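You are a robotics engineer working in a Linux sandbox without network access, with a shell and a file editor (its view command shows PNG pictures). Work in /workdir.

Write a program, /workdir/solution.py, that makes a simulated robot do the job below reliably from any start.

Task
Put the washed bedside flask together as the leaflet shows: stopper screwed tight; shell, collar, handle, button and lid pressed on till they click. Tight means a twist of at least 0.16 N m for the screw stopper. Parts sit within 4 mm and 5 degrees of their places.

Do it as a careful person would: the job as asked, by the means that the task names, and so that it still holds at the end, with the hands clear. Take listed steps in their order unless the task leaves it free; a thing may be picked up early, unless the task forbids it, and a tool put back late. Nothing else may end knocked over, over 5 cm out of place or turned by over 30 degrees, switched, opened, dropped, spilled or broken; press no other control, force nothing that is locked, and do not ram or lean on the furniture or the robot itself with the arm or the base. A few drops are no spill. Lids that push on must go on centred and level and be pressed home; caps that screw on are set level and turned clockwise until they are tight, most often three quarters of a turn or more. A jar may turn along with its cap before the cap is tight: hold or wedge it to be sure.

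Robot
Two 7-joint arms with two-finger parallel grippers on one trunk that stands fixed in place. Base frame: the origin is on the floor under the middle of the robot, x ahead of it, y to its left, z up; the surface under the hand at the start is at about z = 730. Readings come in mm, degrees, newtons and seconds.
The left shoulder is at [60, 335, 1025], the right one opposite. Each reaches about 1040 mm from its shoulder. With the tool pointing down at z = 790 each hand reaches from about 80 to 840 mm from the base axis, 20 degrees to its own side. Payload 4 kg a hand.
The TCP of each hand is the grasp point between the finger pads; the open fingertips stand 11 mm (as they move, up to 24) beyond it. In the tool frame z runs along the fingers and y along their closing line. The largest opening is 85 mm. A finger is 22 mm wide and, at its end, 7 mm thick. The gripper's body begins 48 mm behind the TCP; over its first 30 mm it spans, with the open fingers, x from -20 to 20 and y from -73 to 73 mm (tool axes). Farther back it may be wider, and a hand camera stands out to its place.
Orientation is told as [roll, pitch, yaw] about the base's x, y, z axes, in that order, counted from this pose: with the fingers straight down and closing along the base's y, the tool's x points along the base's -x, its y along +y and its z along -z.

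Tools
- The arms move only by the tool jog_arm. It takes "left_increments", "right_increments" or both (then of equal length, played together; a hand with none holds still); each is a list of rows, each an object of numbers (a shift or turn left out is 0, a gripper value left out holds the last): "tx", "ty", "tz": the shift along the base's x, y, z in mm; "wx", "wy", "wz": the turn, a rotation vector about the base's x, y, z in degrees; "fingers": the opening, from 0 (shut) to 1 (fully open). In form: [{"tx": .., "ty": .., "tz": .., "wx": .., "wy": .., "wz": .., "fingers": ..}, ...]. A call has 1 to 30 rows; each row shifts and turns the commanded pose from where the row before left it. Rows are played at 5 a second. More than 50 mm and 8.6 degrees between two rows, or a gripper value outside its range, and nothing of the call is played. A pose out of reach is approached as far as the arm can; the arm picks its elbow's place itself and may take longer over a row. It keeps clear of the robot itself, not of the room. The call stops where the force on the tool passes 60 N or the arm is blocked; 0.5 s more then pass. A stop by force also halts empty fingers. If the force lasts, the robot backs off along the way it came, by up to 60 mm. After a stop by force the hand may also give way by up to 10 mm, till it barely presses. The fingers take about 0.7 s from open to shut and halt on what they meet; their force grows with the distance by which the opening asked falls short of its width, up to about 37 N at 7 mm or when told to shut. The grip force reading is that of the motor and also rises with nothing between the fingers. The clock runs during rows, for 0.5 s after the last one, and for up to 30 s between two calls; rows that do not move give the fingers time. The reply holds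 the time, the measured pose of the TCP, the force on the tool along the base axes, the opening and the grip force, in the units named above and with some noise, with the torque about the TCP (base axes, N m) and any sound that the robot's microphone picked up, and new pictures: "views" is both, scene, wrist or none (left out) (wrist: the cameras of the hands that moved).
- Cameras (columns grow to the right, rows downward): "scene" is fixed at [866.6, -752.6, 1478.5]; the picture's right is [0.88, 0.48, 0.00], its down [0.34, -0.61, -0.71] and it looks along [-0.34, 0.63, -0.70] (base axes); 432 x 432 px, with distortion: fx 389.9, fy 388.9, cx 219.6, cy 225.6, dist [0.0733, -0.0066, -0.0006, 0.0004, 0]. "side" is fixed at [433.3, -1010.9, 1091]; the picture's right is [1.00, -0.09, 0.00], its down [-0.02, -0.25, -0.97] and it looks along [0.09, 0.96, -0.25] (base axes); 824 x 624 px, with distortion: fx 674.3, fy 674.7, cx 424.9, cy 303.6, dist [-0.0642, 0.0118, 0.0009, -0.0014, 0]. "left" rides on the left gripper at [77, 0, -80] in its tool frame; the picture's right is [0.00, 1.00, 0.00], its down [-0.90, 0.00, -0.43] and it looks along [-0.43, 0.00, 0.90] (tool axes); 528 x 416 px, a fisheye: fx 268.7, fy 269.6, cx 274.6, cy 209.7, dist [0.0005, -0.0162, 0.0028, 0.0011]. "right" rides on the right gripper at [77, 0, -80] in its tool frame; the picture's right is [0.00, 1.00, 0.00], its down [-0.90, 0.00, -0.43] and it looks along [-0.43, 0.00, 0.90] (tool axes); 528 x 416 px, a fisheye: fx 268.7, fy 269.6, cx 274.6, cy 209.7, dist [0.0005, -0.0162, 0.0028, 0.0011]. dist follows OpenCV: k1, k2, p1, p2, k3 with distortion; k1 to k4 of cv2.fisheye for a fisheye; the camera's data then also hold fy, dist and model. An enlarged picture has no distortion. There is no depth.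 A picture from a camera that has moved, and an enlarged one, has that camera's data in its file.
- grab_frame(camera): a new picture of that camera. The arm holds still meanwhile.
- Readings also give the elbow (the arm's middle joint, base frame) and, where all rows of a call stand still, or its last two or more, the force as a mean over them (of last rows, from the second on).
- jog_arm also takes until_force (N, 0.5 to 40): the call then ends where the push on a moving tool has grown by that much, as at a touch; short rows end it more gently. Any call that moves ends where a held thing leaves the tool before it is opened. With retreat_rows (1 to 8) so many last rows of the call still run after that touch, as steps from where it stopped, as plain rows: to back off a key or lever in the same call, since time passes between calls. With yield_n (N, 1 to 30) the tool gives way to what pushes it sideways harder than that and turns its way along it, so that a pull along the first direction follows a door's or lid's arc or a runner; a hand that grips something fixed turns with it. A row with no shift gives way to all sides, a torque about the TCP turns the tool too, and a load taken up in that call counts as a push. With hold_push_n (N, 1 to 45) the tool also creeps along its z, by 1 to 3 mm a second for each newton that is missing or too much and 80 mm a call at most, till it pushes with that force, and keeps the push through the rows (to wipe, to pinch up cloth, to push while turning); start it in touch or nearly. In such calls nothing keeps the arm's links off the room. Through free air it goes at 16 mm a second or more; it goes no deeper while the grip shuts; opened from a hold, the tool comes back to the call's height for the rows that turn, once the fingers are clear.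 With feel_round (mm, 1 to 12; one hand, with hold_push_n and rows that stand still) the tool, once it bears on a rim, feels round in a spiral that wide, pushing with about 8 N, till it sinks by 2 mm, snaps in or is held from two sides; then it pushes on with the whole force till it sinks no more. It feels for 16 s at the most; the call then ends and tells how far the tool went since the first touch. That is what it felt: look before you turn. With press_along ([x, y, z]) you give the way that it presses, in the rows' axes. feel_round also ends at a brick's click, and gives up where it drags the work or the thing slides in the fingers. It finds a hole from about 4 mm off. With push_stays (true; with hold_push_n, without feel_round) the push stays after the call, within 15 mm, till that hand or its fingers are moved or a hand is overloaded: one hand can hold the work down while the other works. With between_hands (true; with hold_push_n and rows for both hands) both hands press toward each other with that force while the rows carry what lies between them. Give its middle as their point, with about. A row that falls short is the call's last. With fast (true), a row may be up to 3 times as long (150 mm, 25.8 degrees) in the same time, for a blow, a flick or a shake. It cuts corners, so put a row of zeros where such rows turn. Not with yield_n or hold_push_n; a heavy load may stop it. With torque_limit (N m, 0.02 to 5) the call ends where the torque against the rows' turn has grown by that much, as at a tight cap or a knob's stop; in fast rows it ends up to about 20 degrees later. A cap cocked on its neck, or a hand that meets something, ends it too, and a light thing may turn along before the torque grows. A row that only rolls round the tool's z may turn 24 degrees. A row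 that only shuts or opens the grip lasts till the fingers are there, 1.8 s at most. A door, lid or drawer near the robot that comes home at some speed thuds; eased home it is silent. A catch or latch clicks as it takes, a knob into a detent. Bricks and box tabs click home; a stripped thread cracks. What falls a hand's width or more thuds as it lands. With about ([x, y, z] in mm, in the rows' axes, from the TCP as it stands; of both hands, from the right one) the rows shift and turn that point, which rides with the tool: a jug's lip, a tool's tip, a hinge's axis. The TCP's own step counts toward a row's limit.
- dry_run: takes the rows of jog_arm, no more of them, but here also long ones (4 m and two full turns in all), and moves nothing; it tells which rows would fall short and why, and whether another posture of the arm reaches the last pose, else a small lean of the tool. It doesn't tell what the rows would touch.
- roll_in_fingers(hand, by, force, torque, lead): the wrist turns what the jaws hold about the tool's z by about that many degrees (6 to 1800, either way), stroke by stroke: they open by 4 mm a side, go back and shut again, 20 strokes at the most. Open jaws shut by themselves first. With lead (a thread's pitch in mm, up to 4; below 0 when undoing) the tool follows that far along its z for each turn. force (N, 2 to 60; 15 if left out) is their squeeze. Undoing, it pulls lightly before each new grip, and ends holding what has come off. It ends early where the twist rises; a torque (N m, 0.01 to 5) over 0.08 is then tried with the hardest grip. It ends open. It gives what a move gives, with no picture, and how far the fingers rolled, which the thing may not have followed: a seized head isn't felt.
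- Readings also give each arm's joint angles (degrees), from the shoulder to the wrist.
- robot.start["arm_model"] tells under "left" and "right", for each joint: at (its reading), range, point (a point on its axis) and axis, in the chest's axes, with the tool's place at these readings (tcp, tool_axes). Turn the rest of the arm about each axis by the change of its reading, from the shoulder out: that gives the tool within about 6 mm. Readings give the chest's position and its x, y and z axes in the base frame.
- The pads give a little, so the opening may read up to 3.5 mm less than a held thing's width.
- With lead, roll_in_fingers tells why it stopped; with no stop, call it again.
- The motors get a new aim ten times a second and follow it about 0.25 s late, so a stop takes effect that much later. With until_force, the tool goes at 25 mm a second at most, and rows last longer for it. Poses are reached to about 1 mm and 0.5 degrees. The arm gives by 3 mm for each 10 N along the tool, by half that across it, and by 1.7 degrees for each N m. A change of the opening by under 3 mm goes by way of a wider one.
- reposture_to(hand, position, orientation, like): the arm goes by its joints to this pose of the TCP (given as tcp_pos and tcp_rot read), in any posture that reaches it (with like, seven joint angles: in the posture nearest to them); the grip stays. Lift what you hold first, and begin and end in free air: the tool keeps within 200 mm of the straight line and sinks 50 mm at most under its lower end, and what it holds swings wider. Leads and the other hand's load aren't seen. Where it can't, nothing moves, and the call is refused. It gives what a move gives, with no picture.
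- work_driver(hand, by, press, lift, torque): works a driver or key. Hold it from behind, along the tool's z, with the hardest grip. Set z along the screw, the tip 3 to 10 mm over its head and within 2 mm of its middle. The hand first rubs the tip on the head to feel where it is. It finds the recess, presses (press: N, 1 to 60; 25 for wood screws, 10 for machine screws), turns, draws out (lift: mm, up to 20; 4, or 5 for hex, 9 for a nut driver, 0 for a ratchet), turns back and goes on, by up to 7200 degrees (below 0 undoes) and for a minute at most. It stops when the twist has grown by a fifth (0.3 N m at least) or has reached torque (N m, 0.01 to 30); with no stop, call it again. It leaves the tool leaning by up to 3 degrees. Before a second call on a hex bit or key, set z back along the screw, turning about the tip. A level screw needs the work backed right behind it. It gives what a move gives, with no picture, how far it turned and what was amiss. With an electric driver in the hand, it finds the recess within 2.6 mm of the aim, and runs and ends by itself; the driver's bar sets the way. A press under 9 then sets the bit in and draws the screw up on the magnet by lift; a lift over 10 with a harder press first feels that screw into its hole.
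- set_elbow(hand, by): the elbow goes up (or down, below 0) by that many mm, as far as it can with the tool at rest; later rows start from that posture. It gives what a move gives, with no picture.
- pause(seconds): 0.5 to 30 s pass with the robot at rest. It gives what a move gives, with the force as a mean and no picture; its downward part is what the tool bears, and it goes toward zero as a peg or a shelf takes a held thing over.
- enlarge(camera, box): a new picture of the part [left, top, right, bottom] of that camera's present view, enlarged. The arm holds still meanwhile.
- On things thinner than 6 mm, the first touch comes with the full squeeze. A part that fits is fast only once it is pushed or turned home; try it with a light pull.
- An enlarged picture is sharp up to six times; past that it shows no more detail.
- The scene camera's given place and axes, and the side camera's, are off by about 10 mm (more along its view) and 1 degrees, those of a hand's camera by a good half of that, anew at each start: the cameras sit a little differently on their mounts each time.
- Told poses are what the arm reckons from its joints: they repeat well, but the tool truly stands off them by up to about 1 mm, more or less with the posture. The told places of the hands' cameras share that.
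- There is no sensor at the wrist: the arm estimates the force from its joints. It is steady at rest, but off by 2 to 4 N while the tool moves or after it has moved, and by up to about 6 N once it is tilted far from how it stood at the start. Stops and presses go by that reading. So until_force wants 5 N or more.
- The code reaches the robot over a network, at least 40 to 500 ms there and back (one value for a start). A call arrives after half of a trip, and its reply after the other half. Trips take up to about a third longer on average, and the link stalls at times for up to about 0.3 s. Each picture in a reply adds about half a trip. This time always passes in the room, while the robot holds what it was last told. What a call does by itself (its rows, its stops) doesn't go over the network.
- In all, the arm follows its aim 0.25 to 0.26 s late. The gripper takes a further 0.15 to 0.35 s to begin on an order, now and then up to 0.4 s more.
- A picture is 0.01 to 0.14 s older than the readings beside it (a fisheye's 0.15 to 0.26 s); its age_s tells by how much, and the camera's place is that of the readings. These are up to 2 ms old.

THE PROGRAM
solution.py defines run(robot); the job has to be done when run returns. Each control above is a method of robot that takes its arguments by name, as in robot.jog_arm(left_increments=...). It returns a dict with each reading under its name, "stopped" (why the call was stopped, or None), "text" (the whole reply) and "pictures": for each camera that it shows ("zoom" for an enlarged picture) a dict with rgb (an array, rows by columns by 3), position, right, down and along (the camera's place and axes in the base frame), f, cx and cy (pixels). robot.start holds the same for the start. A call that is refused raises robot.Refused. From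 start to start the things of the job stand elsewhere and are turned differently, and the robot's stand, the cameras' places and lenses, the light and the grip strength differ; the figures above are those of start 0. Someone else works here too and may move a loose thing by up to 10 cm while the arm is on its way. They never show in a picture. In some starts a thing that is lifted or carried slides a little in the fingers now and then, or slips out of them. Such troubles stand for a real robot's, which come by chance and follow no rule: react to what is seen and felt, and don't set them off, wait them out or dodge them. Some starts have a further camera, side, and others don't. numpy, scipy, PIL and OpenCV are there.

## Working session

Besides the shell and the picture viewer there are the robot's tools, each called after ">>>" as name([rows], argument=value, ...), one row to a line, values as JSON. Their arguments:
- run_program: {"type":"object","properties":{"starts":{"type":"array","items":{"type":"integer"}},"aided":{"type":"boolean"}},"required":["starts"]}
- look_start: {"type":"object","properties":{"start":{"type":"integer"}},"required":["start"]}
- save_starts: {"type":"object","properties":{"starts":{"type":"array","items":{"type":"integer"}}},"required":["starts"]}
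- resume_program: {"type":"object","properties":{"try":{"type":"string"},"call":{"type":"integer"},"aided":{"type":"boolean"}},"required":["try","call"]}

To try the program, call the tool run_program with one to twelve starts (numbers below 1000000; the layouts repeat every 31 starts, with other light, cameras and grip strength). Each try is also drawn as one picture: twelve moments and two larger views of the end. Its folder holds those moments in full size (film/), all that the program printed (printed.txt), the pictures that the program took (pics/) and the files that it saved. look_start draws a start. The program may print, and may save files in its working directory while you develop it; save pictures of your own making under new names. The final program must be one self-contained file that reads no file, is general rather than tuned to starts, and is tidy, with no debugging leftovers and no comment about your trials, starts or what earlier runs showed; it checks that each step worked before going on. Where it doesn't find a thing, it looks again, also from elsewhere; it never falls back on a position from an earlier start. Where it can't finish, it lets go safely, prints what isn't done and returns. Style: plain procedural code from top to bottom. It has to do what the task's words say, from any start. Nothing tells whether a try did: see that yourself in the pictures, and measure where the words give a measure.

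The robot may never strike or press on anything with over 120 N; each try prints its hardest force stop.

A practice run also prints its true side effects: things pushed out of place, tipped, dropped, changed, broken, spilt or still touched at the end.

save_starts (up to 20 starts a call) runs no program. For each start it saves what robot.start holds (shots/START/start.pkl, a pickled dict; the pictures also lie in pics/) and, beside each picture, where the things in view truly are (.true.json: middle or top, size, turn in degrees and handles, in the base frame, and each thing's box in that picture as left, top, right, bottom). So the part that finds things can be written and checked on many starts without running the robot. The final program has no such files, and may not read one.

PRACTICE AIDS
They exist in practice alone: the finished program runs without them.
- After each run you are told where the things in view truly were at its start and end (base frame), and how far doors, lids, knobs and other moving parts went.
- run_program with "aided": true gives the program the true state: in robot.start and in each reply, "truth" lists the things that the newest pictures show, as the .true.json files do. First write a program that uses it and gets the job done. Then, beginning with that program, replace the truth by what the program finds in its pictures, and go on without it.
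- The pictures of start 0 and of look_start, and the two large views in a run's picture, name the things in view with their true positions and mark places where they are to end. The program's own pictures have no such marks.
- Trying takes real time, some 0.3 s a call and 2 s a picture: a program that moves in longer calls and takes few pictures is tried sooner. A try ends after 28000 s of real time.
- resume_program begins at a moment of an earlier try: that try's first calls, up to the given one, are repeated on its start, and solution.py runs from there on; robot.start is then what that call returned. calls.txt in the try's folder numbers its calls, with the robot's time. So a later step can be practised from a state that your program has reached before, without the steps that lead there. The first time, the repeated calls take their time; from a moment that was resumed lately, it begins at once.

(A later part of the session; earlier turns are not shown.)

```bash
cd /workdir && cat src/d_vision.py src/e_motion.py src/f_survey.py
```

```text
# ---------------------------------------------------------------- pictures

def camera_pose(view):
    return view["told"] @ state["mount"][view["hand"]]


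def project(view, points, camera=None):
    """Pixels of base-frame points."""
    local = apply(inverse(camera_pose(view) if camera is None else camera), points)
    lens = view["lens"]
    if lens.get("model") == "fisheye":
        off_axis = np.hypot(local[..., 0], local[..., 1]) + 1e-9
        angle = np.arctan2(off_axis, local[..., 2])
        scale = angle * np.polyval([*lens["dist"][::-1], 1], np.minimum(angle, 1.3) ** 2) / off_axis
    else:
        scale = 1 / np.maximum(local[..., 2], 1.0)
    return np.stack([lens["cx"] + lens["f"] * scale * local[..., 0],
                     lens["cy"] + lens.get("fy", lens["f"]) * scale * local[..., 1]], -1) - 0.5


def sample(image, pixels):
    """Values of the image at a list or a grid of pixels; zero outside."""
    grid = np.ascontiguousarray(pixels if pixels.ndim == 3 else pixels[None], np.float32)
    values = cv2.remap(image, grid, None, cv2.INTER_LINEAR)
    return values if pixels.ndim == 3 else values[0]


def finger_reach(opening):
    """How far the fingertips stand beyond the TCP."""
    return np.sqrt(57.15 ** 2 - (opening / 2 - 5.5) ** 2) - 32.6


def finger_links(opening):
    """Points on the outside of each link of the two fingers, in the tool's frame."""
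    tip, half, share = finger_reach(opening), opening / 2, opening / 85
    inner, outer = (half + 7.5, tip - 44.5), (half + 25.5, tip - 51)
    knuckle = (55.5 + 7 * np.sqrt(abs(share)), -63.5 - 24 * share)
    links = [((half + 3.7, tip - 3.7), (half + 3.7, tip - 36), 11, 3.7), ((half + 7, tip - 11), inner, 11, 6),
             (inner, outer, 13.5, 6), (outer, knuckle, 13.5, 6), (inner, (13, -77), 19.5, 6),
             (knuckle, (30, -84), 13.5, 6), ((0, -79), (22, -79), 22, 20)]
    pieces = []
    for (start, end, wide, thick), side in itertools.product(links, (-1, 1)):
        corners = box_corners([-1, -1, -1, 1, 1, 1]) * [wide, thick, thick]
        centres = np.linspace([0, *start], [0, *end], 4) * [1, side, 1]
        pieces.append((centres[:, None] + corners).reshape(-1, 3))
    return pieces


def make_view(hand, picture, tool, opening):
    """A picture with its camera and a mask of the pixels that the hand leaves free."""
    told = frame(picture["position"], turn_of(np.column_stack([picture[k] for k in ("right", "down", "along")])))
    rgb = np.asarray(picture["rgb"], np.float32)
    free = np.zeros(rgb.shape[:2], np.float32)
    view = {"hand": hand, "told": told, "tool": tool, "opening": opening, "lens": picture,
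            "log": np.log(rgb + 20), "free": free, "fields": {}}
    free[4:-4, 4:-4] = 1
    if picture.get("model") == "fisheye":
        rows, columns = np.indices(free.shape)
        free[np.hypot(columns - picture["cx"], rows - picture["cy"]) > picture["f"]] = 0
    for points in finger_links(opening):
        pixels = np.clip(project(view, apply(tool, points)), -9000, 9000).astype(np.int32)
        cv2.fillConvexPoly(free, cv2.convexHull(pixels), 0)
    return view


def edge_field(image, blur, free):
    """Edge directions at twice their angle, near length 1 on an edge and near 0 on plain ground."""
    smooth = cv2.GaussianBlur(image, (0, 0), blur)
    gx, gy = cv2.Sobel(smooth, -1, 1, 0), cv2.Sobel(smooth, -1, 0, 1)
    ones = np.ones((1, 3), np.float32)
    a, b = cv2.transform(gx * gx - gy * gy, ones), cv2.transform(2 * gx * gy, ones)
    size = cv2.magnitude(a, b)
    floor = 6 * np.median(size[::4, ::4][free[::4, ::4] > 0.9]) + 1e-4
    weight = free / (size + floor + 0.7 * cv2.GaussianBlur(size, (0, 0), 2 * blur))
    return cv2.merge([a * weight, b * weight])


def view_field(view, blur):
    blur = 2 ** (round(2 * np.log2(np.clip(blur, 0.8, 8))) / 2)
    if blur not in view["fields"]:
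        view["fields"][blur] = edge_field(view["log"], blur, view["free"])
    return view["fields"][blur]


def pixels_per_mm(view, point):
    return view["lens"]["f"] / np.linalg.norm(point - view["told"][:3, 3])


def seen_edges(view, name, pose, others=(), masked=True):
    """Points of the part's edges that show in the view, with their pixels and normals in it."""
    eye, scale = camera_pose(view)[:3, 3], pixels_per_mm(view, pose[:3, 3])
    rows = outline(name, apply(inverse(pose), eye), scale > 1.5)
    points = apply(pose, rows[:, :3])
    pixels = project(view, points)
    along = project(view, apply(pose, rows[:, :3] + 0.1 * rows[:, 3:])) - pixels
    keep = np.linalg.norm(along, axis=1) > 0.025 * scale
    if masked:
        keep &= sample(view["free"], pixels) > 0.9
    for other, place in others:
        keep &= ~hidden(other, apply(inverse(place), points), apply(inverse(place), eye))
    return points[keep], pixels[keep], unit(along[keep]) @ [[0, 1], [-1, 0]]


def doubled(normals):
    return np.column_stack([normals[:, 0] ** 2 - normals[:, 1] ** 2, 2 * normals[:, 0] * normals[:, 1]])


def find_edges(view, pixels, normals, reach):
    """Offsets along the normals to the likeliest edge within about reach pixels, and their weights."""
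    blurs = [1.0] if view["lens"].get("model") == "fisheye" else [1.0, 2.0]
    steps = np.arange(-np.ceil(2 * reach) - 3, np.ceil(2 * reach) + 3.1, 0.5)
    line = pixels[:, None] + steps[:, None] * normals[:, None]
    across = normals[:, None] @ [[0, 1], [-1, 0]]
    values = sum(sample(view["log"], line + k * across) for k in range(-2 * len(blurs), 2 * len(blurs) + 1))
    slope = np.linalg.norm(ndimage.gaussian_filter1d(values, 1.6, axis=1, order=1), axis=2)
    agree = np.max([(sample(view_field(view, blur), line[:, 1:-1]) * doubled(normals)[:, None]).sum(2)
                    for blur in blurs], 0).clip(0)
    before, middle, after = slope[:, :-2], slope[:, 1:-1], slope[:, 2:]
    merit = (middle > before) * (middle >= after) * agree * middle ** 0.3 * np.exp(-0.5 * (steps[1:-1] / reach) ** 2)
    best = np.arange(len(pixels)), merit.argmax(1)
    fine = 0.25 * (after - before)[best] / np.maximum((2 * middle - before - after)[best], 1e-9)
    return steps[1:-1][best[1]] + fine.clip(-0.5, 0.5), agree[best] * (merit[best] > 0)


def level_grid(reach, step):
    ticks = np.arange(-reach, reach + step / 2, step)
    return np.array(list(itertools.product(ticks, ticks, [0.0])))


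def edge_match(view, name, pose, shifts, step, others=(), most=150):
    """For each shift of the pose: how well the part's edges match the view, and their share in sight."""
    points, pixels, normals = seen_edges(view, name, pose, others, masked=False)
    if len(points) < 8:
        return np.zeros((2, len(shifts)))
    chosen = np.unique(np.linspace(0, len(points) - 1, most).astype(int))
    points, middle = points[chosen], points.mean(0)
    centres = project(view, middle + shifts)
    spokes = [project(view, points + axis) - project(view, middle + axis) for axis in np.eye(4, 3)]
    slopes = np.stack([spoke - spokes[3] for spoke in spokes[:3]], 1).astype(np.float32)
    grid = shifts.astype(np.float32) @ slopes + centres.astype(np.float32) + spokes[3][:, None].astype(np.float32)
    field = sample(view_field(view, 0.6 * step * pixels_per_mm(view, middle)), grid)
    match = (field @ doubled(normals[chosen])[:, :, None].astype(np.float32)).mean(0)[:, 0]
    return np.stack([match, sample(view["free"], grid[::4]).mean(0)])


def slide_search(views, name, pose, shifts, step, others=()):
    """The best of the shifted poses, and its score."""
    match, in_sight = sum(edge_match(view, name, pose, shifts, step, others) for view in views)
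    score = match / (in_sight + 0.3)
    return frame(shifts[score.argmax()]) @ pose, score.max()


def moved(pose, twist, centre):
    """The pose shifted by twist[:3] and turned about the centre by twist[3:]."""
    return frame(centre + twist[:3], twist[3:]) @ frame(-centre) @ pose


def solve_robustly(jacobian, offsets, weights, spread, prior):
    step = np.zeros(jacobian.shape[1])
    for _ in range(4):
        weight = weights / (1 + ((offsets - jacobian @ step) / spread) ** 2) ** 2
        step = np.linalg.solve(jacobian.T @ (jacobian * weight[:, None]) + np.diag(prior),
                               jacobian.T @ (weight * offsets))
    return step


def refine(views, name, pose, freedoms, centre=None, others=(), reaches=(1.5, 1.0, 0.6, 0.4, 0.4)):
    """Fits the pose to the edges along the given twists; also gives the share of edges found."""
    freedoms, share = np.array(freedoms, float), 0.0
    centre = pose[:3, 3].copy() if centre is None else centre
    for reach in reaches:
        rows = []
        for view in views:
            points, pixels, normals = seen_edges(view, name, pose, others)
            if len(points) < 8:
                continue
            scale = pixels_per_mm(view, points.mean(0))
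            window = max(reach * scale, 1.0)
            offsets, weights = find_edges(view, pixels, normals, window)
            columns = [10 * ((project(view, apply(moved(np.eye(4), 0.1 * twist, centre), points)) - pixels)
                             * normals).sum(1) for twist in freedoms]
            rows.append(np.column_stack([*np.divide(columns, window), offsets / window, weights]))
        if not rows:
            return pose, 0.0
        rows = np.vstack(rows)
        step = solve_robustly(rows[:, :-2], rows[:, -2], rows[:, -1], 1.2, np.full(len(freedoms), 0.1))
        pose = moved(pose, step @ freedoms, centre)
        share = np.sum((np.abs(rows[:, -2] - rows[:, :-2] @ step) < 0.9) & (rows[:, -1] > 0.25)) / (len(rows) + 10)
    return pose, share


# ---------------------------------------------------------------- moving the arms

def call(control, **arguments):
    """Calls the robot, and keeps its newest readings and the sounds that it heard."""
    reply = getattr(state["robot"], control)(**arguments)
    if "left_tcp_pos" in reply:
        state["readings"] = reply
    for line in reply["text"].splitlines():
        if line.startswith("heard"):
            state["sounds"] += re.findall(r"snap|click|pop|crack|thud", line)
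            state["popped"] += line.count("pop")
    return reply


def reading(hand, name):
    return np.array(state["readings"][f"{hand}_{name}"], float)


def tool_pose(hand):
    turn = Rotation.from_euler("xyz", reading(hand, "tcp_rot"), degrees=True)
    return frame(reading(hand, "tcp_pos"), turn.as_rotvec(degrees=True)) @ DOWN


def hand_pose(position, yaw, tilt=0):
    """A tool pose whose fingers point down, swung by tilt toward the camera's side."""
    return frame(position, (0, 0, yaw)) @ frame(turn=(0, tilt, 0)) @ DOWN


def bearing(hand, position):
    return heading(position[:2] - SHOULDERS[hand][:2])


def lean_and_spin(hand, pose):
    """The tool's swing away from straight down, and its yaw counted from the middle of the wrist's range."""
    lean = unit(np.cross([0, 0, -1], pose[:3, 2])) * np.degrees(np.arccos(np.clip(-pose[2, 2], -1, 1)))
    yaw = heading(-(frame(turn=-lean) @ pose)[:, 0])
    return lean, wrap(yaw - bearing(hand, pose[:3, 3]) - 180)


def way(hand, start, end, pace=45.0):
    """Poses from start to end, a row apart, that never wind the wrist through its stop."""
    (lean0, spin0), (lean1, spin1) = lean_and_spin(hand, start), lean_and_spin(hand, end)
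    yaw0, yaw1 = spin0 + bearing(hand, start[:3, 3]) + 180, spin1 + bearing(hand, end[:3, 3]) + 180
    shift, swing = end[:3, 3] - start[:3, 3], np.linalg.norm(lean1 - lean0)
    angle = np.sqrt(swing ** 2 + (yaw1 - yaw0) ** 2 + swing * abs(yaw1 - yaw0))
    count = int(max(np.linalg.norm(shift) / pace, angle / 8)) + 1
    return [frame(start[:3, 3] + t * shift, lean0 + t * (lean1 - lean0)) @ hand_pose((0, 0, 0), yaw0 + t * (yaw1 - yaw0))
            for t in np.arange(1, count + 1) / count]


def aimed_pose(hand):
    """The pose that the arm aims at. It rounds its aim, so only part of a small miss is a true one."""
    aim, tool = state["aim"].get(hand, tool_pose(hand)), tool_pose(hand)
    miss, rounding = np.array([*(tool - aim)[:3, 3], *turn_of(tool @ inverse(aim))]), np.repeat([0.5, 0.25], 3)
    return moved(aim, miss - np.clip(0.7 * miss, -rounding, rounding), aim[:3, 3])


def play(hand, poses, opening=None, rest=0, **options):
    """Leads the tool through the poses, and gives the reason if it was stopped."""
    aim, rows = aimed_pose(hand), []
    for pose in poses:
        step = np.round([*(pose - aim)[:3, 3], *turn_of(pose @ inverse(aim))], 1)
        rows.append(dict(zip(("tx", "ty", "tz", "wx", "wy", "wz"), step.tolist())))
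        aim = moved(aim, step, aim[:3, 3])
    state["aim"][hand] = aim
    rows += [{"tx": 0.0} for _ in range(rest)]
    if opening is not None:
        rows[0]["fingers"] = float(np.clip(opening / 85, 0, 1))
    for first in range(0, len(rows), 30):
        stopped = call("jog_arm", **{f"{hand}_increments": rows[first:first + 30]}, **options)["stopped"]
        if stopped:
            return stopped
    return None


def nudge(hand, height):
    """Shifts the arm's aim up or down, whether or not the tool can follow."""
    call("jog_arm", **{f"{hand}_increments": [{"tz": float(height)}]})


def move(hand, pose, pace=45.0, **options):
    return play(hand, way(hand, tool_pose(hand), pose, pace), **options)


# ---------------------------------------------------------------- finding things on the table

def table_match(view, name, rest):
    """Maps of edge match and share in sight over the table, for a part that rests in this way."""
    tile = level_grid((TILE - STEP) / 2, STEP)
    size = TILE // STEP
    maps = np.zeros((2, TILES[0] * size, TILES[1] * size), np.float32)
    light = view["log"].mean(2) * view["free"]
    dimmest = np.percentile(light, 90) - 0.8
    for i, j in np.ndindex(*TILES):
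        pose = frame(CORNER + [(i + 0.5) * TILE, (j + 0.5) * TILE, 0]) @ rest
        if np.mean(sample(light, project(view, pose[:3, 3] + tile[::17])) > dimmest) > 0.03:
            maps[:, i * size:(i + 1) * size, j * size:(j + 1) * size] = edge_match(
                view, name, pose, tile, STEP, most=60).reshape(2, size, size)
    return maps


def likely_places(views, name, rest, slack=0, count=4):
    """The best matching poses on the table; slack is how far the views may disagree."""
    match, in_sight = sum(ndimage.maximum_filter(table_match(view, name, rest), 2 * (slack // STEP) + 1, axes=(1, 2))
                          for view in views)
    score = ndimage.gaussian_filter(match / (in_sight + 1.0), 0.4)
    peaks = np.argwhere((score == ndimage.maximum_filter(score, 11)) & (score > 0))
    peaks = peaks[np.argsort(-score[tuple(peaks.T)])[:count]]
    return [(score[i, j], frame(CORNER + [(i + 0.5) * STEP, (j + 0.5) * STEP, 0]) @ rest) for i, j in peaks]


def adjust_mounts(sightings, places, reach, search=0):
    """One step of fitting the cameras' mounts and the parts' places together.

    A sighting is a view and a part's name, or a view and the finger pads. With search, each part is
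    first looked for that far around its place."""
    columns = {key: 6 * index for index, key in enumerate([*SIDES, *places])}
    rows = []
    for view, name in sightings:
        pose = found = places.get(name, view["tool"])
        if search and name in places:
            found, score = slide_search([view], name, pose, level_grid(search, 2), 2)
            if score < 0.12:
                continue
        points, pixels, normals = seen_edges(view, name, found)
        if len(points) < 8:
            continue
        scale = pixels_per_mm(view, points.mean(0))
        offsets, weights = find_edges(view, pixels, normals, max(min(reach, 1.5) * scale, 1.0))
        points += pose[:3, 3] - found[:3, 3]
        expected = project(view, points)
        jacobian = np.zeros((len(points), 6 * len(columns)))
        for index, twist in enumerate(0.1 * np.eye(6)):
            camera = camera_pose(view) @ frame(twist[:3], twist[3:])
            jacobian[:, columns[view["hand"]] + index] = ((project(view, points, camera) - expected) * normals).sum(1)
            if name in places and index in table_freedoms(name, pose):
                shifted = project(view, apply(moved(np.eye(4), twist, pose[:3, 3]), points))
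                jacobian[:, columns[name] + index] = ((shifted - expected) * normals).sum(1)
        offsets += ((pixels - expected) * normals).sum(1)
        window = max(reach * scale, 0.7)
        rows.append(np.column_stack([10 * jacobian / window, offsets / window, weights]))
    rows = np.vstack(rows)
    step = solve_robustly(rows[:, :-2], rows[:, -2], rows[:, -1], 1.2, np.full(6 * len(columns), 0.02 / reach ** 2))
    for key, first in columns.items():
        twist = step[first:first + 6]
        if key in SIDES:
            state["mount"][key] = state["mount"][key] @ frame(twist[:3], twist[3:])
        else:
            places[key] = moved(places[key], twist, places[key][:3, 3])


def table_freedoms(name, pose):
    return [0, 1, 5] if name in BOXES or lying(pose) else [0, 1]


def unmasked(view):
    return {**view, "free": np.ones_like(view["free"]), "fields": {}}


def centre_on_fingers(views):
    """Shifts the camera's mount so that it sees its own open fingers where they are."""
    hand, ticks = views[0]["hand"], np.arange(-21, 21.1, 1.4)
    shifts = np.array(list(itertools.product(ticks, repeat=3)))
    match = sum(edge_match(unmasked(view), "fingers", view["tool"], shifts @ camera_pose(view)[:3, :3].T, 1.4)[0]
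                for view in views)
    state["mount"][hand] = state["mount"][hand] @ frame(-shifts[match.argmax()])


def table_colour(views):
    colours = np.vstack([view["log"][::4, ::4][view["free"][::4, ::4] > 0] for view in views])
    light = colours.mean(1)
    return np.median(colours[light > np.percentile(light, 75)], 0)


def colour_match(views, name, pose):
    """How well the colour along the outline suits the part, from 0.3 to 1."""
    edges = [(view, seen_edges(view, name, pose)[1]) for view in views]
    colours = [sample(view["log"], pixels) - state["white"][view["hand"]] for view, pixels in edges if len(pixels)]
    red, green, blue = np.vstack([np.zeros(3), *colours]).mean(0)
    shades = np.outer(np.linspace(0.5, 1.7, 25), TINTS.get(name, (0.01, -0.01)))
    miss = np.linalg.norm(shades - [red - green, blue - green], axis=1).min()
    return 0.3 + 0.7 * np.exp(-(max(0, miss - 0.04) / 0.06) ** 2)


def unoccupied(name, pose, places):
    return all(gap_to(other, place, middle_of(name, pose)) > 5 for other, place in places.items() if other != name)


def table_fits(views, name, poses, slack=0, count=10):
    """Fitted poses of the part on free places of the table with their scores, the best first."""
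    peaks = [peak for rest in poses for peak in likely_places(views, name, rest, slack, 20)]
    fits = []
    for _, pose in sorted(peaks, key=lambda peak: -peak[0]):
        repeats = sum(np.linalg.norm((middle_of(name, pose) - middle_of(name, other))[:2]) < 25 for other, _ in fits)
        if len(fits) == count or repeats > 1 or not unoccupied(name, pose, state["places"]):
            continue
        if name == "collar":
            turned = [pose @ frame(turn=(0, 0, yaw)) for yaw in range(0, 360, 8)]
            pose = max((slide_search(views, name, each, level_grid(2, 2), 3) for each in turned), key=lambda e: e[1])[0]
        pose, share = refine(views, name, pose, np.eye(6)[table_freedoms(name, pose)], reaches=(3, 2, 1.5, 1))
        in_sight = sum(edge_match(view, name, pose, np.zeros((1, 3)), STEP)[1, 0] for view in views)
        in_reach = min(np.linalg.norm((pose[:3, 3] - shoulder)[:2]) for shoulder in SHOULDERS.values()) < 940
        trust = in_sight / (in_sight + len(views) / 8) * (1 if in_reach else 0.5)
        fits.append((pose, share * trust * colour_match(views, name, pose)))
    return sorted(fits, key=lambda fit: -fit[1])


def find_parts(views):
    """Calibrates the hand cameras on the plainest parts, then finds the others."""
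    fingers = [(unmasked(view), "fingers") for view in views if view["opening"] > 84]
    places = {name: table_fits(views, name, rests(name), STEP, 1)[0][0] for name in ("foot", "shell", "collar", "strainer")}
    for reach, search in ((5, 8), (2, 4), (1.2, 0)):
        adjust_mounts([*itertools.product(views, places), *fingers], places, reach, search)
    fits = [(score, name, pose) for name in PARTS
            for pose, score in table_fits(views, name, rests(name), count=3 if name in places else 10)]
    places = {}
    for score, name, pose in sorted(fits, key=lambda fit: -fit[0]):
        if score > 0.17 and name not in places and unoccupied(name, pose, places):
            places[name] = pose
    for reach in (1.5, 1.0, 0.7, 0.5):
        adjust_mounts([*itertools.product(views, places), *fingers], places, reach)
    return places


def agreed_edges(views):
    """Points in the room at which several views see the same edge, with the weight of each."""
    ground = np.dstack([*np.indices(np.multiply(TILES, TILE // STEP)) * STEP, np.zeros(np.multiply(TILES, TILE // STEP))])
    images = [cv2.GaussianBlur(view["log"], (0, 0), 0.8) for view in views]
    found = []
    for height in range(0, 310, 6):
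        points = ground + CORNER + [0, 0, height]
        total, power, count = 0, 0, 0
        for view, image in zip(views, images):
            pixels = project(view, points)
            free, level = cv2.erode(sample(view["free"], pixels), np.ones((5, 5))), sample(image, pixels)
            slope = np.dstack([cv2.Sobel(level, -1, 1, 0), cv2.Sobel(level, -1, 0, 1)])
            size = np.einsum("ijk,ijk->ij", slope, slope)
            total = total + slope * (free / np.sqrt(size + 0.3))[..., None]
            power, count = power + free * size / (size + 0.3), count + free
        pairs = cv2.blur(np.einsum("ijk,ijk->ij", total, total) - power, (3, 3))
        agreed = (pairs > 0.55 * count * (count - 1) + 1.2) & (cv2.erode(count, np.ones((3, 3))) > 2.5)
        found.append(np.column_stack([points[agreed], pairs[agreed] / count[agreed] ** 1.6]))
    return np.vstack(found)


def find_obstacles(views, places):
    """A map of how high other things than the parts stand on the table."""
    edges = agreed_edges(views)
    points, weights = edges[:, :3], edges[:, 3]
    votes = np.zeros(len(points))
    for view in views:
        pixels = project(view, points)
        seen = ndimage.map_coordinates(view["free"], pixels.T[::-1], order=0) > 0
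        cells = tuple(pixels[seen].round().astype(int).T[::-1])
        best = np.zeros(view["free"].shape)
        np.maximum.at(best, cells, weights[seen])
        votes[seen] += np.where(weights[seen] > 0.92 * ndimage.maximum_filter(best, 3)[cells], 1, -1.5)
    keep = (votes > 0) & (points[:, 2] > TABLE + 10) & (points[:, 0] > 240)
    for name, pose in places.items():
        keep &= gap_to(name, pose, points) > np.where(points[:, 2] > TABLE + 25, 16, 35)
    heights = np.zeros(np.multiply(TILES, TILE // STEP))
    np.maximum.at(heights, tuple(((points[keep] - CORNER)[:, :2] // STEP).astype(int).T), points[keep, 2] - TABLE)
    clusters = ndimage.label(ndimage.binary_dilation(heights, iterations=2))[0]
    return heights * (np.bincount(clusters.ravel(), heights.ravel() > 0) >= 14)[clusters]


def map_room():
    """Maps the distance from all but the parts. What lies far from them counts as blocked."""
    cells = np.dstack(np.indices(state["heights"].shape)) * STEP + CORNER[:2]
    for name, pose in state["places"].items():
        middle = middle_of(name, pose)
        state["heights"][gap_to(name, pose, np.insert(cells, 2, middle[2], axis=2)) < 12] = 0
        state["known"].append(middle[:2])
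    inside = cv2.fillConvexPoly(np.zeros(cells.shape[:2], np.uint8),
                                cv2.convexHull(np.int32((state["known"] - CORNER[:2])[:, ::-1] / STEP)), 1)
    unknown = STEP * ndimage.distance_transform_edt(1 - inside) > 160
    empty = np.arange(100) * STEP >= np.where(unknown, 1000, ndimage.grey_closing(state["heights"], 5))[..., None]
    state["room"] = (STEP * ndimage.distance_transform_edt(empty) - STEP).astype(np.float32)
```

```bash
cd /workdir && cat src/g_plan.py
```

```text
# ---------------------------------------------------------------- planning

def arm_posture(hand, pose):
    """Joint angles, elbow and wrist of the arm when it holds this pose with its elbow up."""
    wrist = apply(pose, [0, 0, -TOOL_LENGTH])
    span = wrist - SHOULDERS[hand]
    length = np.linalg.norm(span)
    at_shoulder, at_wrist = (np.degrees(np.arccos(np.clip((a * a + length ** 2 - b * b) / (2 * a * length), -1, 1)))
                             for a, b in ((UPPER_ARM, FOREARM), (FOREARM, UPPER_ARM)))
    pitch, bend = np.degrees(np.arccos(span[2] / length)) - at_shoulder, at_shoulder + at_wrist
    upper_arm = frame(SHOULDERS[hand], (0, 0, heading(span))) @ frame(turn=(0, pitch, 0))
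    local = (upper_arm @ frame(turn=(0, bend, 0)))[:3, :3].T @ pose[:3, :3]
    side = SIDES[hand]
    joints = [-side * heading(span), pitch, 0, bend, side * heading(local[:, 2]),
              np.degrees(np.arccos(np.clip(local[2, 2], -1, 1))), -side * heading(local[2])]
    return np.array(joints), apply(upper_arm, [0, 0, UPPER_ARM]), wrist


def strain(hand, pose, spare=0.0):
    """How awkward the pose is for the arm; infinite when less than spare is left to a joint's limit."""
    joints, _, wrist = arm_posture(hand, pose)
    _, pitch, _, bend, roll, flex, spin = joints
    if min(bend - 17, 141 - bend, 135 - abs(roll), flex - 12, 113 - flex, 163 - abs(spin)) < spare:
        return np.inf
    if SIDES[hand] * min(wrist[1], pose[1, 3], key=lambda y: SIDES[hand] * y) < -230:
        return np.inf
    return (max(0, 40 - bend) + max(0, 10 - pitch) + max(0, 30 - flex) + max(0, abs(spin) - 110) / 2) / 30


@functools.cache
def hand_points(opening):
    """Points on the fingers, the palm and the cameras, in the tool's frame."""
    blocks = [(-30, -38, -170, 30, 38, -70), (-38, -25, -170, 38, 25, -85), (-55, -20, -122, -30, 20, -85),
              (38, -22, -115, 100, 22, -76), (38, -45, -168, 77, 45, -138)]
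    grids = [list(itertools.product(*np.linspace(block[:3], block[3:], 4).T)) for block in blocks]
    return np.vstack([*[link[::3] if index > 3 else link for index, link in enumerate(finger_links(opening))], *grids])


def arm_points(hand, pose, opening):
    """Points of the hand and of the arm's middle line, with the thickness around each."""
    _, elbow, wrist = arm_posture(hand, pose)
    outside = apply(pose, hand_points(round(opening)))
    middle = np.vstack([np.linspace(apply(pose, [0, 0, -190]), wrist, 5), np.linspace(wrist, elbow, 9)])
    return np.vstack([np.insert(outside, 3, 0, axis=1), np.insert(middle, 3, 52, axis=1)])


def clearance(points, skip):
    """Distances of the points from the room and from the parts not skipped, where that is under 120."""
    cells = np.clip(np.round((points - CORNER) / STEP), 0, np.subtract(state["room"].shape, 1)).astype(int)
    gaps = state["room"][tuple(cells.T)]
    low, high = points[:, :2].min(0) - 180, points[:, :2].max(0) + 180
    for name, pose in state["places"].items():
        if name not in skip and (lying(pose) or np.all((pose[:2, 3] > low) & (pose[:2, 3] < high))):
            gaps = np.minimum(gaps, gap_to(name, pose, points))
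    return gaps


def pose_cost(hand, pose, opening, skip, rise=0.0):
    """The cost of holding this pose and of rising from it."""
    if abs(pose[2, 1]) > 0.3 or apply(pose, hand_points(round(opening - 16)))[:, 2].min() < TABLE + 1:
        return np.inf
    cost = max(strain(hand, pose, 5), strain(hand, lifted(pose, rise), 3))
    if cost == np.inf:
        return cost
    points = arm_points(hand, pose, opening)
    gap = np.min(clearance(points[:, :3], skip) - points[:, 3])
    above_tips = apply(inverse(pose), points[:, :3])[:, 2] < -25
    gap = min(gap, np.min((points[:, 2] - points[:, 3])[above_tips]) - TABLE)
    return cost + max(0, 25 - gap) ** 2 / 100 if gap > 4 else np.inf


def carry_height():
    """The height at which a load passes over all loose parts, wherever they may stand."""
    held = [name for name, _ in state["held"].values()]
    return 22 + max([70] + [HEIGHTS[name] for name in PARTS if name not in state["built"] + held])


def load_points(hand, opening):
    """Points on what the hand holds, or else its fingertips' middle, in the tool's frame."""
    name, in_hand = state["held"].get(hand, (None, None))
    return apply(in_hand, hull_points(name)) if name else np.array([[0, 0, finger_reach(opening)]])


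def room_for(hand, poses, opening):
    """The least distance of the arm and its load from anything, over these poses."""
    load = load_points(hand, opening)
    points = np.vstack([np.vstack([arm_points(hand, pose, opening), np.insert(apply(pose, load), 3, 0, axis=1)])
                        for pose in poses])
    return np.min(clearance(points[:, :3], state["held"].get(hand, [])[:1]) - points[:, 3])


def route(hand, start, end, opening):
    """Corners of a clear way from start to end: up over the loose things, across and down."""
    load = load_points(hand, opening)
    least = [max(0, TABLE + carry_height() - apply(pose, load)[:, 2].min()) for pose in (start, end)]
    lifts = sorted(itertools.product((0, 25, 50, 80, 120, 160, 210, -50, -100), repeat=2),
                   key=lambda pair: sum(lift if lift >= 0 else 300 - lift for lift in pair))
    widest, best = min(3, room_for(hand, [start], opening) - 1), None
    for pair in lifts:
        corners = [lifted(pose, max(0, low + lift)) for pose, low, lift in zip((start, end), least, pair)]
        if any(strain(hand, corner) == np.inf for corner in corners[int(strain(hand, start) == np.inf):]):
            continue
        poses = way(hand, *corners, 20)
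        room = room_for(hand, [corners[0], *poses], opening)
        if room > widest + 0.5 and all(10 < arm_posture(hand, pose)[0][3] < 144 for pose in poses):
            widest, best = room, [*corners, end]
        if widest > 24:
            break
    return best


def grip_pose(name, turn, tilt):
    """The tool's pose in the frame of a standing part that it grips, and the part's width there."""
    width, depth, _ = GRIPS[name]
    offset = 0
    if name == "handle":
        width, offset = (46, 2) if turn % 180 else (width, -8)
    aside = np.clip(tilt / 4, -6, 6)
    height = HEIGHTS[name] - depth + (11 - abs(aside)) * abs(np.sin(np.radians(tilt)))
    return hand_pose((offset, 0, height), turn, tilt) @ frame((aside, 0, -finger_reach(width))), width


def standing_grips(name, for_flask):
    turns = {"handle": range(0, 360, 360 if for_flask else 90),
             "collar": [turn for turn in range(0, 360, 15) if abs(turn % 180 - 90) >= 45]}
    return [(tilt / 30 if tilt >= 0 else -tilt / 8, *grip_pose(name, turn, tilt))
            for turn in turns.get(name, range(0, 360, 15))
            for tilt in (range(-10, 51, 10) if for_flask else range(-30, 71, 10))]


def girth_grip(name, turn, tilt, beyond):
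    """The tool's pose in the part's frame with the fingertips that far beyond its girth, and the width."""
    width, middle = GIRTHS[name]
    if name == "handle" and turn % 180:
        width = 10.3
    return backed(hand_pose(middle, turn, tilt), finger_reach(width) - beyond), width


def fallen_grips(name):
    """Grips from above on a part that has fallen."""
    grips = []
    turns = range(0, 360, 90 if name == "handle" else 15)
    for turn, tilt, beyond in itertools.product(turns, range(-170, 181, 10), (9, 5, 2)):
        grip, width = girth_grip(name, turn, tilt, beyond)
        pose, outside = state["places"][name] @ grip, hand_points(round(width))
        lean = np.degrees(np.arccos(np.clip(-pose[2, 2], -1, 1)))
        if lean > 56 or name == "collar" and abs(turn % 180 - 90) < 40:
            continue
        if gap_to(name, np.eye(4), apply(grip, outside[outside[:, 2] < -30])).min() > 3:
            grips.append(((tilt / 90) ** 2 + (lean / 50) ** 2 + 3 / beyond + 4 * abs(pose[2, 1]), grip, width))
    return grips


def on_flask(pose):
    return pose[2, 3] > TABLE + 5 and upright(pose)


def plan_move(name, grips, goals):
    """The cheapest cost, hand, grip, width and goal for taking the part to one of the goals.

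    A grip is its cost, the tool's pose in the part's frame and the width. A goal is its cost, the
    part's pose and the height from which it comes down."""
    place, known, picks = state["places"][name], {}, []
    rise = entry_height(name) + 10 if on_flask(place) else carry_height()
    for hand, (cost, grip, width) in itertools.product(SIDES, grips):
        cost += pose_cost(hand, lifted(place @ grip, 20 * on_flask(place)), min(85, width + 16), [name], rise)
        if cost < np.inf:
            spin = lean_and_spin(hand, place @ grip)[1]
            cost += abs(spin - lean_and_spin(hand, tool_pose(hand))[1]) / 500 + 0.2 * (hand != state["working"])
            picks.append((cost, hand, grip, width, spin))
    best = (np.inf, None, None, None, None)
    for cost, hand, grip, width, spin in sorted(picks, key=lambda pick: pick[0]):
        for extra, goal, rise in goals:
            if cost + extra < best[0]:
                pose = lifted(goal @ grip, 20 * on_flask(goal))
                key = (hand, *np.round(pose, 1).ravel())
                if key not in known:
                    known[key] = pose_cost(hand, pose, min(85, width + 14), [name], rise), lean_and_spin(hand, pose)[1]
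                total = cost + extra + known[key][0] + abs(known[key][1] - spin) / 500
                if total < best[0]:
                    best = (total, hand, grip, width, goal)
    return best


def seat_pose(name, target, yaw=0):
    """Where the part goes on the flask, given the pose of the part that it is lined up with."""
    height = TABLE + SEATS[name][0] + THREAD_DEPTH * (name == "stopper")
    if name == "handle":
        return frame((*target[:2, 3], height), (0, 0, heading(target[:, 0]))) @ frame((HANDLE_OFFSET, 0, 0))
    return frame((*target[:2, 3], height), (0, 0, yaw))


def entry_height(name):
    """How far above its seat the part is clear of what it goes into."""
    top = max(state["places"][each][2, 3] + HEIGHTS[each] for each in state["built"])
    return 23 if name == "handle" else top + 6 - seat_pose(name, np.eye(4))[2, 3]


def top_pose(hand, name, place, spin=0):
    """The pose of the hand that fastens the part from above."""
    yaw = bearing(hand, place[:3, 3]) + 180 + spin
    if name == "stopper":
        return frame(place[:3, 3]) @ grip_pose(name, yaw, 0)[0]
    return backed(hand_pose(apply(place, [0, 0, HEIGHTS[name]]), yaw), finger_reach(PRESS_OPENING))


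def plan_side_grip(hand, name, place):
    """The cheapest cost and grip for holding the flask by its shell or collar, away from the handle."""
    away = 180 + heading((inverse(place) @ state["places"].get("collar", place))[:, 0])
    plans = []
    for swing in range(-48, 49, 8):
        grip = girth_grip(name, away + swing, 90 if name == "collar" else 80, 7)[0]
        pose = place @ grip
        cost = max(pose_cost(hand, backed(pose, back), 85, state["built"] + ["collar"]) for back in (0, SIDE_RUN))
        crossing = SIDES[hand] * pose[1, 2]
        plans.append((cost + (swing / 70) ** 2 + 0.5 * (1 + crossing) if crossing < 0.2 else np.inf, grip))
    return min(plans, key=lambda plan: plan[0])


def plan_fastening(name):
    """The cheapest cost, fastening hand, holding hand and grip of the holding hand."""
    seat, plans = seat_pose(name, state["places"]["shell"]), []
    for hand, holder in itertools.permutations(SIDES):
        cost, grip = plan_side_grip(holder, STEADIED[name], state["places"][STEADIED[name]])
        plans.append((cost + strain(hand, lifted(top_pose(hand, name, seat), 30), 3), hand, holder, grip))
    return min(plans, key=lambda plan: plan[0])


def later_cost(collar):
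    """What it costs to fasten the flask and to fit the handle once the collar is in this pose."""
    stand, state["places"]["collar"] = state["places"]["collar"], collar
    cost = plan_fastening("collar")[0] + plan_fastening("lid")[0]
    if cost < np.inf:
        seat, grips = seat_pose("handle", collar), standing_grips("handle", True)
        costs = [extra + pose_cost(hand, lifted(seat @ grip, 20), 30, ["handle"], 70) + REGRIP_COST
                 for hand in SIDES for extra, grip, _ in grips]
        if "handle" in state["places"]:
            costs.append(plan_move("handle", grips, [(0, seat, 70)])[0])
        cost += min(costs)
    state["places"]["collar"] = stand
    return cost


def flask_goals(name):
    target = state["places"][SEATS[name][1]]
    if name == "handle":
        return [(0, seat_pose(name, target), 70)]
    seats = [seat_pose(name, target, yaw) for yaw in range(0, 360, 15)]
    return [(later_cost(seat) if name == "collar" else 0, seat, entry_height(name) + 10) for seat in seats]


def spot_costs(name, spots):
    """How ill each spot suits the part: too far from or near to a shoulder, or crowded."""
    spans = np.array([np.linalg.norm((spots - shoulder)[:, :2], axis=1) for shoulder in SHOULDERS.values()])
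    low, high = (clearance(spots + [0, 0, z], [name]) for z in (5, 100))
    low = low - RADII[name]
    cost = ((spans - 600).clip(0) + (380 - spans).clip(0)).sum(0) / 120 + (spans.min(0) - 610).clip(0) / 30
    return cost + (40 - low).clip(0) / 30 + (110 - high).clip(0) / 80, low


def table_goals(name, ways=((0, np.eye(4)),), count=6):
    """Goals on the best free spots of the table, for each cost and way of resting."""
    low, high = state["table"].min((0, 1)), state["table"].max((0, 1))
    spots = np.array([(x, y, TABLE) for x in np.arange(low[0], high[0], 8) for y in np.arange(low[1], high[1], 8)
                      if cv2.pointPolygonTest(state["table"], (float(x), float(y)), True) > 8])
    costs, gaps = spot_costs(name, spots)
    costs[gaps < 14] = np.inf
    goals = []
    for _ in range(count):
        cost, spot = costs.min(), spots[costs.argmin()]
        goals += [(cost + extra, frame(spot, (0, 0, yaw)) @ rest, carry_height())
                  for extra, rest in ways for yaw in range(0, 360, 15)]
        costs[np.linalg.norm(spots - spot, axis=1) < 60] = np.inf
    return goals


def plan_raising(name):
    """Plans to stand a fallen part up. A flat one may be let go aslant; one on its head is laid down first."""
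    if state["places"][name][2, 2] < -0.9:
        rest = resting(name, FALLS[name][0])
        ways = [(0, rest @ frame(turn=(0, 0, roll))) for roll in range(0, 360, 90 if name == "handle" else 30)]
        ways = [each for each in ways if name != "collar" or abs(each[1][2, 0]) < 0.55]
    else:
        ways = [(0, np.eye(4))] + [(2, resting(name, (0, 22, 0)))] * (RADII[name] > 1.2 * HEIGHTS[name])
    return plan_move(name, fallen_grips(name), table_goals(name, ways, 4))


def plan_step(name):
    """Plans to take the part to the flask or, where that is awkward, to a handier spot first."""
    if not upright(state["places"][name]):
        return plan_raising(name)
    if name == "foot":
        return plan_move(name, standing_grips(name, False), table_goals(name))
    direct = plan_move(name, standing_grips(name, True), flask_goals(name))
    if direct[0] < (2 * REGRIP_COST + 3 * (name == "collar") if name not in state["shifted"] else np.inf):
        return direct
    detour = plan_move(name, standing_grips(name, False), table_goals(name))
    return detour if detour[0] + REGRIP_COST < direct[0] else direct
```

```bash
cd /workdir && cat src/h_travel.py
```

```text
# ---------------------------------------------------------------- travelling

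def go_to(hand, pose, pace=20.0):
    """Moves the tool straight to the pose, and checks that it got there."""
    for _ in range(2):
        stopped = move(hand, pose, pace, rest=2)
        if stopped:
            raise RuntimeError(stopped)
        if np.linalg.norm((tool_pose(hand) - pose)[:3, 3]) < 1.8:
            return
    raise RuntimeError("the arm does not reach its aim")


def raise_elbow(hand):
    sag = arm_posture(hand, tool_pose(hand))[1][2] - reading(hand, "elbow")[2]
    if sag > 8:
        call("set_elbow", hand=hand, by=float(sag))


def travel(hand, pose, opening=None):
    """Takes the tool to the pose along a clear way."""
    start, poses = tool_pose(hand), []
    corners = route(hand, start, pose, opening or float(reading(hand, "opening")))
    if corners is None:
        raise RuntimeError("there is no clear way")
    for a, b in zip([start, *corners], corners):
        if not np.allclose(a, b):
            poses += [*way(hand, a, b), b]
    stopped = play(hand, poses, opening, rest=2)
    if stopped:
        raise RuntimeError(stopped)
    raise_elbow(hand)
    if np.linalg.norm((tool_pose(hand) - pose)[:3, 3]) > 8:
        go_to(hand, pose)


def park(hand):
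    if np.linalg.norm(tool_pose(hand)[:3, 3] - PARKING[hand]) > 20:
        spin = np.clip(lean_and_spin(hand, tool_pose(hand))[1], -130, 130)
        travel(hand, hand_pose(PARKING[hand], bearing(hand, PARKING[hand]) + 180 + spin))


def work_with(hand):
    park("left" if hand == "right" else "right")
    state["working"] = hand


def advance(hand, pose, pace, force):
    """Moves the tool gently to the pose; tells whether it got there without touching anything."""
    state["sounds"] = []
    for _ in range(6):
        before = tool_pose(hand)
        stopped = move(hand, pose, pace, until_force=force)
        if not stopped:
            return True
        if "left the tool" in stopped:
            raise RuntimeError(stopped)
        progress = (tool_pose(hand) - before)[:3, 3] @ unit((pose - before)[:3, 3])
        if state["sounds"] or progress < 0.5 + pace / 2:
            break
    return False


def set_fingers(hand, opening):
    play(hand, [], min(opening, 85), rest=3)


# ---------------------------------------------------------------- looking

def view_from(hand, picture):
    return make_view(hand, picture, tool_pose(hand), float(reading(hand, "opening")))


def wide_view(hand):
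    return view_from(hand, call("grab_frame", camera=hand)["pictures"][hand])


def close_view(hand, name, pose, margin):
    """An enlarged picture of the part and of a margin around it."""
    first = state["first view"][hand]
    view = {**first, "told": tool_pose(hand) @ inverse(first["tool"]) @ first["told"]}
    pixels, size = project(view, apply(pose, hull_points(name))), np.array(view["free"].shape[::-1])
    half = np.ptp(pixels, axis=0).max() / 2 + margin * pixels_per_mm(view, apply(pose, [0, 0, HEIGHTS[name]]))
    half = np.clip(half, 45, size.min() / 2)
    middle = np.clip((pixels.min(0) + pixels.max(0)) / 2, half, size - half)
    box = [int(edge) for edge in (*(middle - half), *(middle + half))]
    return view_from(hand, call("enlarge", camera=hand, box=box)["pictures"]["zoom"])


def screens(hand, name, pose):
    """The parts that may hide some of this one from the hand's camera."""
    places = dict(state["places"])
    if hand in state["held"]:
        places[state["held"][hand][0]] = tool_pose(hand) @ state["held"][hand][1]
    return [(other, place) for other, place in places.items()
            if other != name and np.linalg.norm((place - pose)[:2, 3]) < 160]


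def best_yaw(views, name, pose, swing, others):
    """The pose turned by up to swing so that it matches best; the collar's match counts a fitted handle too."""
    def match(turned):
        pieces = [(name, turned)] + [("handle", seat_pose("handle", turned))] * (name != "handle" and "handle" in state["built"])
        return sum(edge_match(view, *piece, np.zeros((1, 3)), 1.5, others, most=600)[0, 0] for view in views for piece in pieces)
    return max((pose @ frame(turn=(0, 0, yaw)) for yaw in sorted(range(-swing, swing + 1, 2), key=abs)), key=match)


def close_fit(views, name, poses, reach, swing, others):
    """The best fit within reach of one of the poses, and its share of edges found."""
    found = [slide_search(views, name, pose, level_grid(reach, 2), 2, others) for pose in poses]
    pose = slide_search(views, name, max(found, key=lambda each: each[1])[0], level_grid(2, 0.5), 0.7, others)[0]
    if name == "collar":
        pose = best_yaw(views, name, pose, swing, [other for other in others if other[0] != "handle"])
    return refine(views, name, pose, np.eye(6)[table_freedoms(name, pose)], others=others)


def sight(hand, name, pose, reach, swing=0):
    """Measures the part within reach and swing of the pose in a close picture; None if it isn't there."""
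    limit = min(swing, 15) if lying(pose) else swing if name == "handle" else 0
    poses = [moved(pose, np.array([0, 0, 0, 0, 0, yaw]), middle_of(name, pose)) for yaw in range(-limit, limit + 1, 3)]
    views = [close_view(hand, name, pose, reach + 4)]
    pose, share = close_fit(views, name, poses, reach, swing, screens(hand, name, pose))
    return pose if share > 0.33 else None


def look_over_table():
    """Pictures of the whole table, from both hands."""
    views = []
    for hand, side in SIDES.items():
        work_with(hand)
        for x, y, z, spin, tilt in OUTLOOKS[::1 if reading(hand, "joint angles")[6] > 0 else -1]:
            position = np.array([x, side * y, z])
            with contextlib.suppress(RuntimeError):
                travel(hand, hand_pose(position, bearing(hand, position) + 180 + side * spin, tilt), 85)
                views.append(wide_view(hand))
    return views


def look_around(point, distance, look):
    """Pictures of a place from three sides, taken by the nearer hand."""
    hand, views = min(SIDES, key=lambda each: abs(np.linalg.norm((point - SHOULDERS[each])[:2]) - 500)), []
    work_with(hand)
    for spin in (-80, 0, 80)[::1 if lean_and_spin(hand, tool_pose(hand))[1] < 0 else -1]:
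        for farther, lean in itertools.product((0, 70, 140), (5, 20, 35, 50, -15)):
            pose = hand_pose(point, bearing(hand, point) + 180, lean) @ frame((0, 0, -distance - farther), (0, 0, -spin))
            if strain(hand, pose, 3) < np.inf and room_for(hand, [pose], 85) > 25:
                travel(hand, pose, 85)
                views.append(look(hand))
                break
    return views


def survey():
    """Calibrates the hand cameras and maps the parts and all else on the table."""
    views = [view_from(hand, state["robot"].start["pictures"][hand]) for hand in SIDES]
    state["first view"] = dict(zip(SIDES, views))
    for hand, side in SIDES.items():
        play(hand, [tool_pose(hand) @ frame(turn=(0, 0, -20 * side * np.sign(reading(hand, "joint angles")[6])))])
    views += look_over_table()
    for hand in SIDES:
        own = [view for view in views if view["hand"] == hand and view["opening"] > 84]
        state["white"][hand] = table_colour(own)
        centre_on_fingers(own)
    views = [make_view(view["hand"], view["lens"], view["tool"], view["opening"]) for view in views]
    state["places"] = find_parts(views)
    state["table"] = cv2.convexHull(np.float32([pose[:2, 3] for pose in state["places"].values()]))
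    state["heights"] = find_obstacles(views, state["places"])
    state["known"] = [place[hand][:2] for place in (SHOULDERS, PARKING) for hand in SIDES]
    state["known"] += [view["tool"][:2, 3] - [60, 0] for view in views]
    map_room()


def inspect(name, guess):
    """Tells from close by how the part rests near the guess, and how well that fits."""
    point = middle_of(name, guess)
    distance = max(150, HEIGHTS[name] + 40)
    views = look_around(point, distance, functools.partial(close_view, name=name, pose=guess, margin=30))
    others = screens(state["working"], name, guess)
    if not views:
        return guess, 0.0
    if on_flask(guess):
        return close_fit(views, name, [guess], 2, 180, others)
    fits = []
    for turn in [(0, 0, 0), *FALLS[name]]:
        pose, share = close_fit(views, name, [frame((*point[:2], TABLE)) @ rest for rest in rests(name, turn)], 20, 180, others)
        if lying(pose):
            pose, share = refine(views, name, pose, [*np.eye(6)[[0, 1, 2, 5]], [0, 0, 0, -pose[1, 2], pose[0, 2], 0]],
                                 middle_of(name, pose), others, (3, 2, 1.5, 1, 0.6, 0.4))
        fits.append((pose, share * colour_match(views, name, pose)))
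    return max(fits, key=lambda fit: fit[1] + 0.04 * upright(fit[0]))


def search(name):
    """Looks for a part that is not where it was: around there, on the flask, then all over the table."""
    last, fits = state["places"].pop(name, None), []
    poses = [rest for turn in [(0, 0, 0), *FALLS[name]] for rest in rests(name, turn)]
    for nearby in (True, False)[int(last is None):]:
        views = look_around(np.array([*last[:2, 3], TABLE]), 270, wide_view) if nearby else look_over_table()
        guesses = [pose for pose, score in table_fits(views, name, poses, count=24)[:3] if score > 0.15] if views else []
        if nearby and state["built"] and np.linalg.norm((last - state["places"]["foot"])[:2, 3]) < 80:
            guesses.insert(0, seat_pose(name, state["places"][SEATS[name][1]]))
        for guess in guesses:
            if all(np.linalg.norm(middle_of(name, guess) - middle_of(name, pose)) > 20 for pose, _ in fits):
                fits.append(inspect(name, guess))
            if fits[-1][1] > 0.5:
                break
        pose, share = max(fits, key=lambda fit: fit[1], default=(None, 0))
        if share > (0.42 if nearby else 0.3):
            state["places"][name] = pose
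            return map_room()
    raise RuntimeError(f"the {name} is nowhere to be seen")
```

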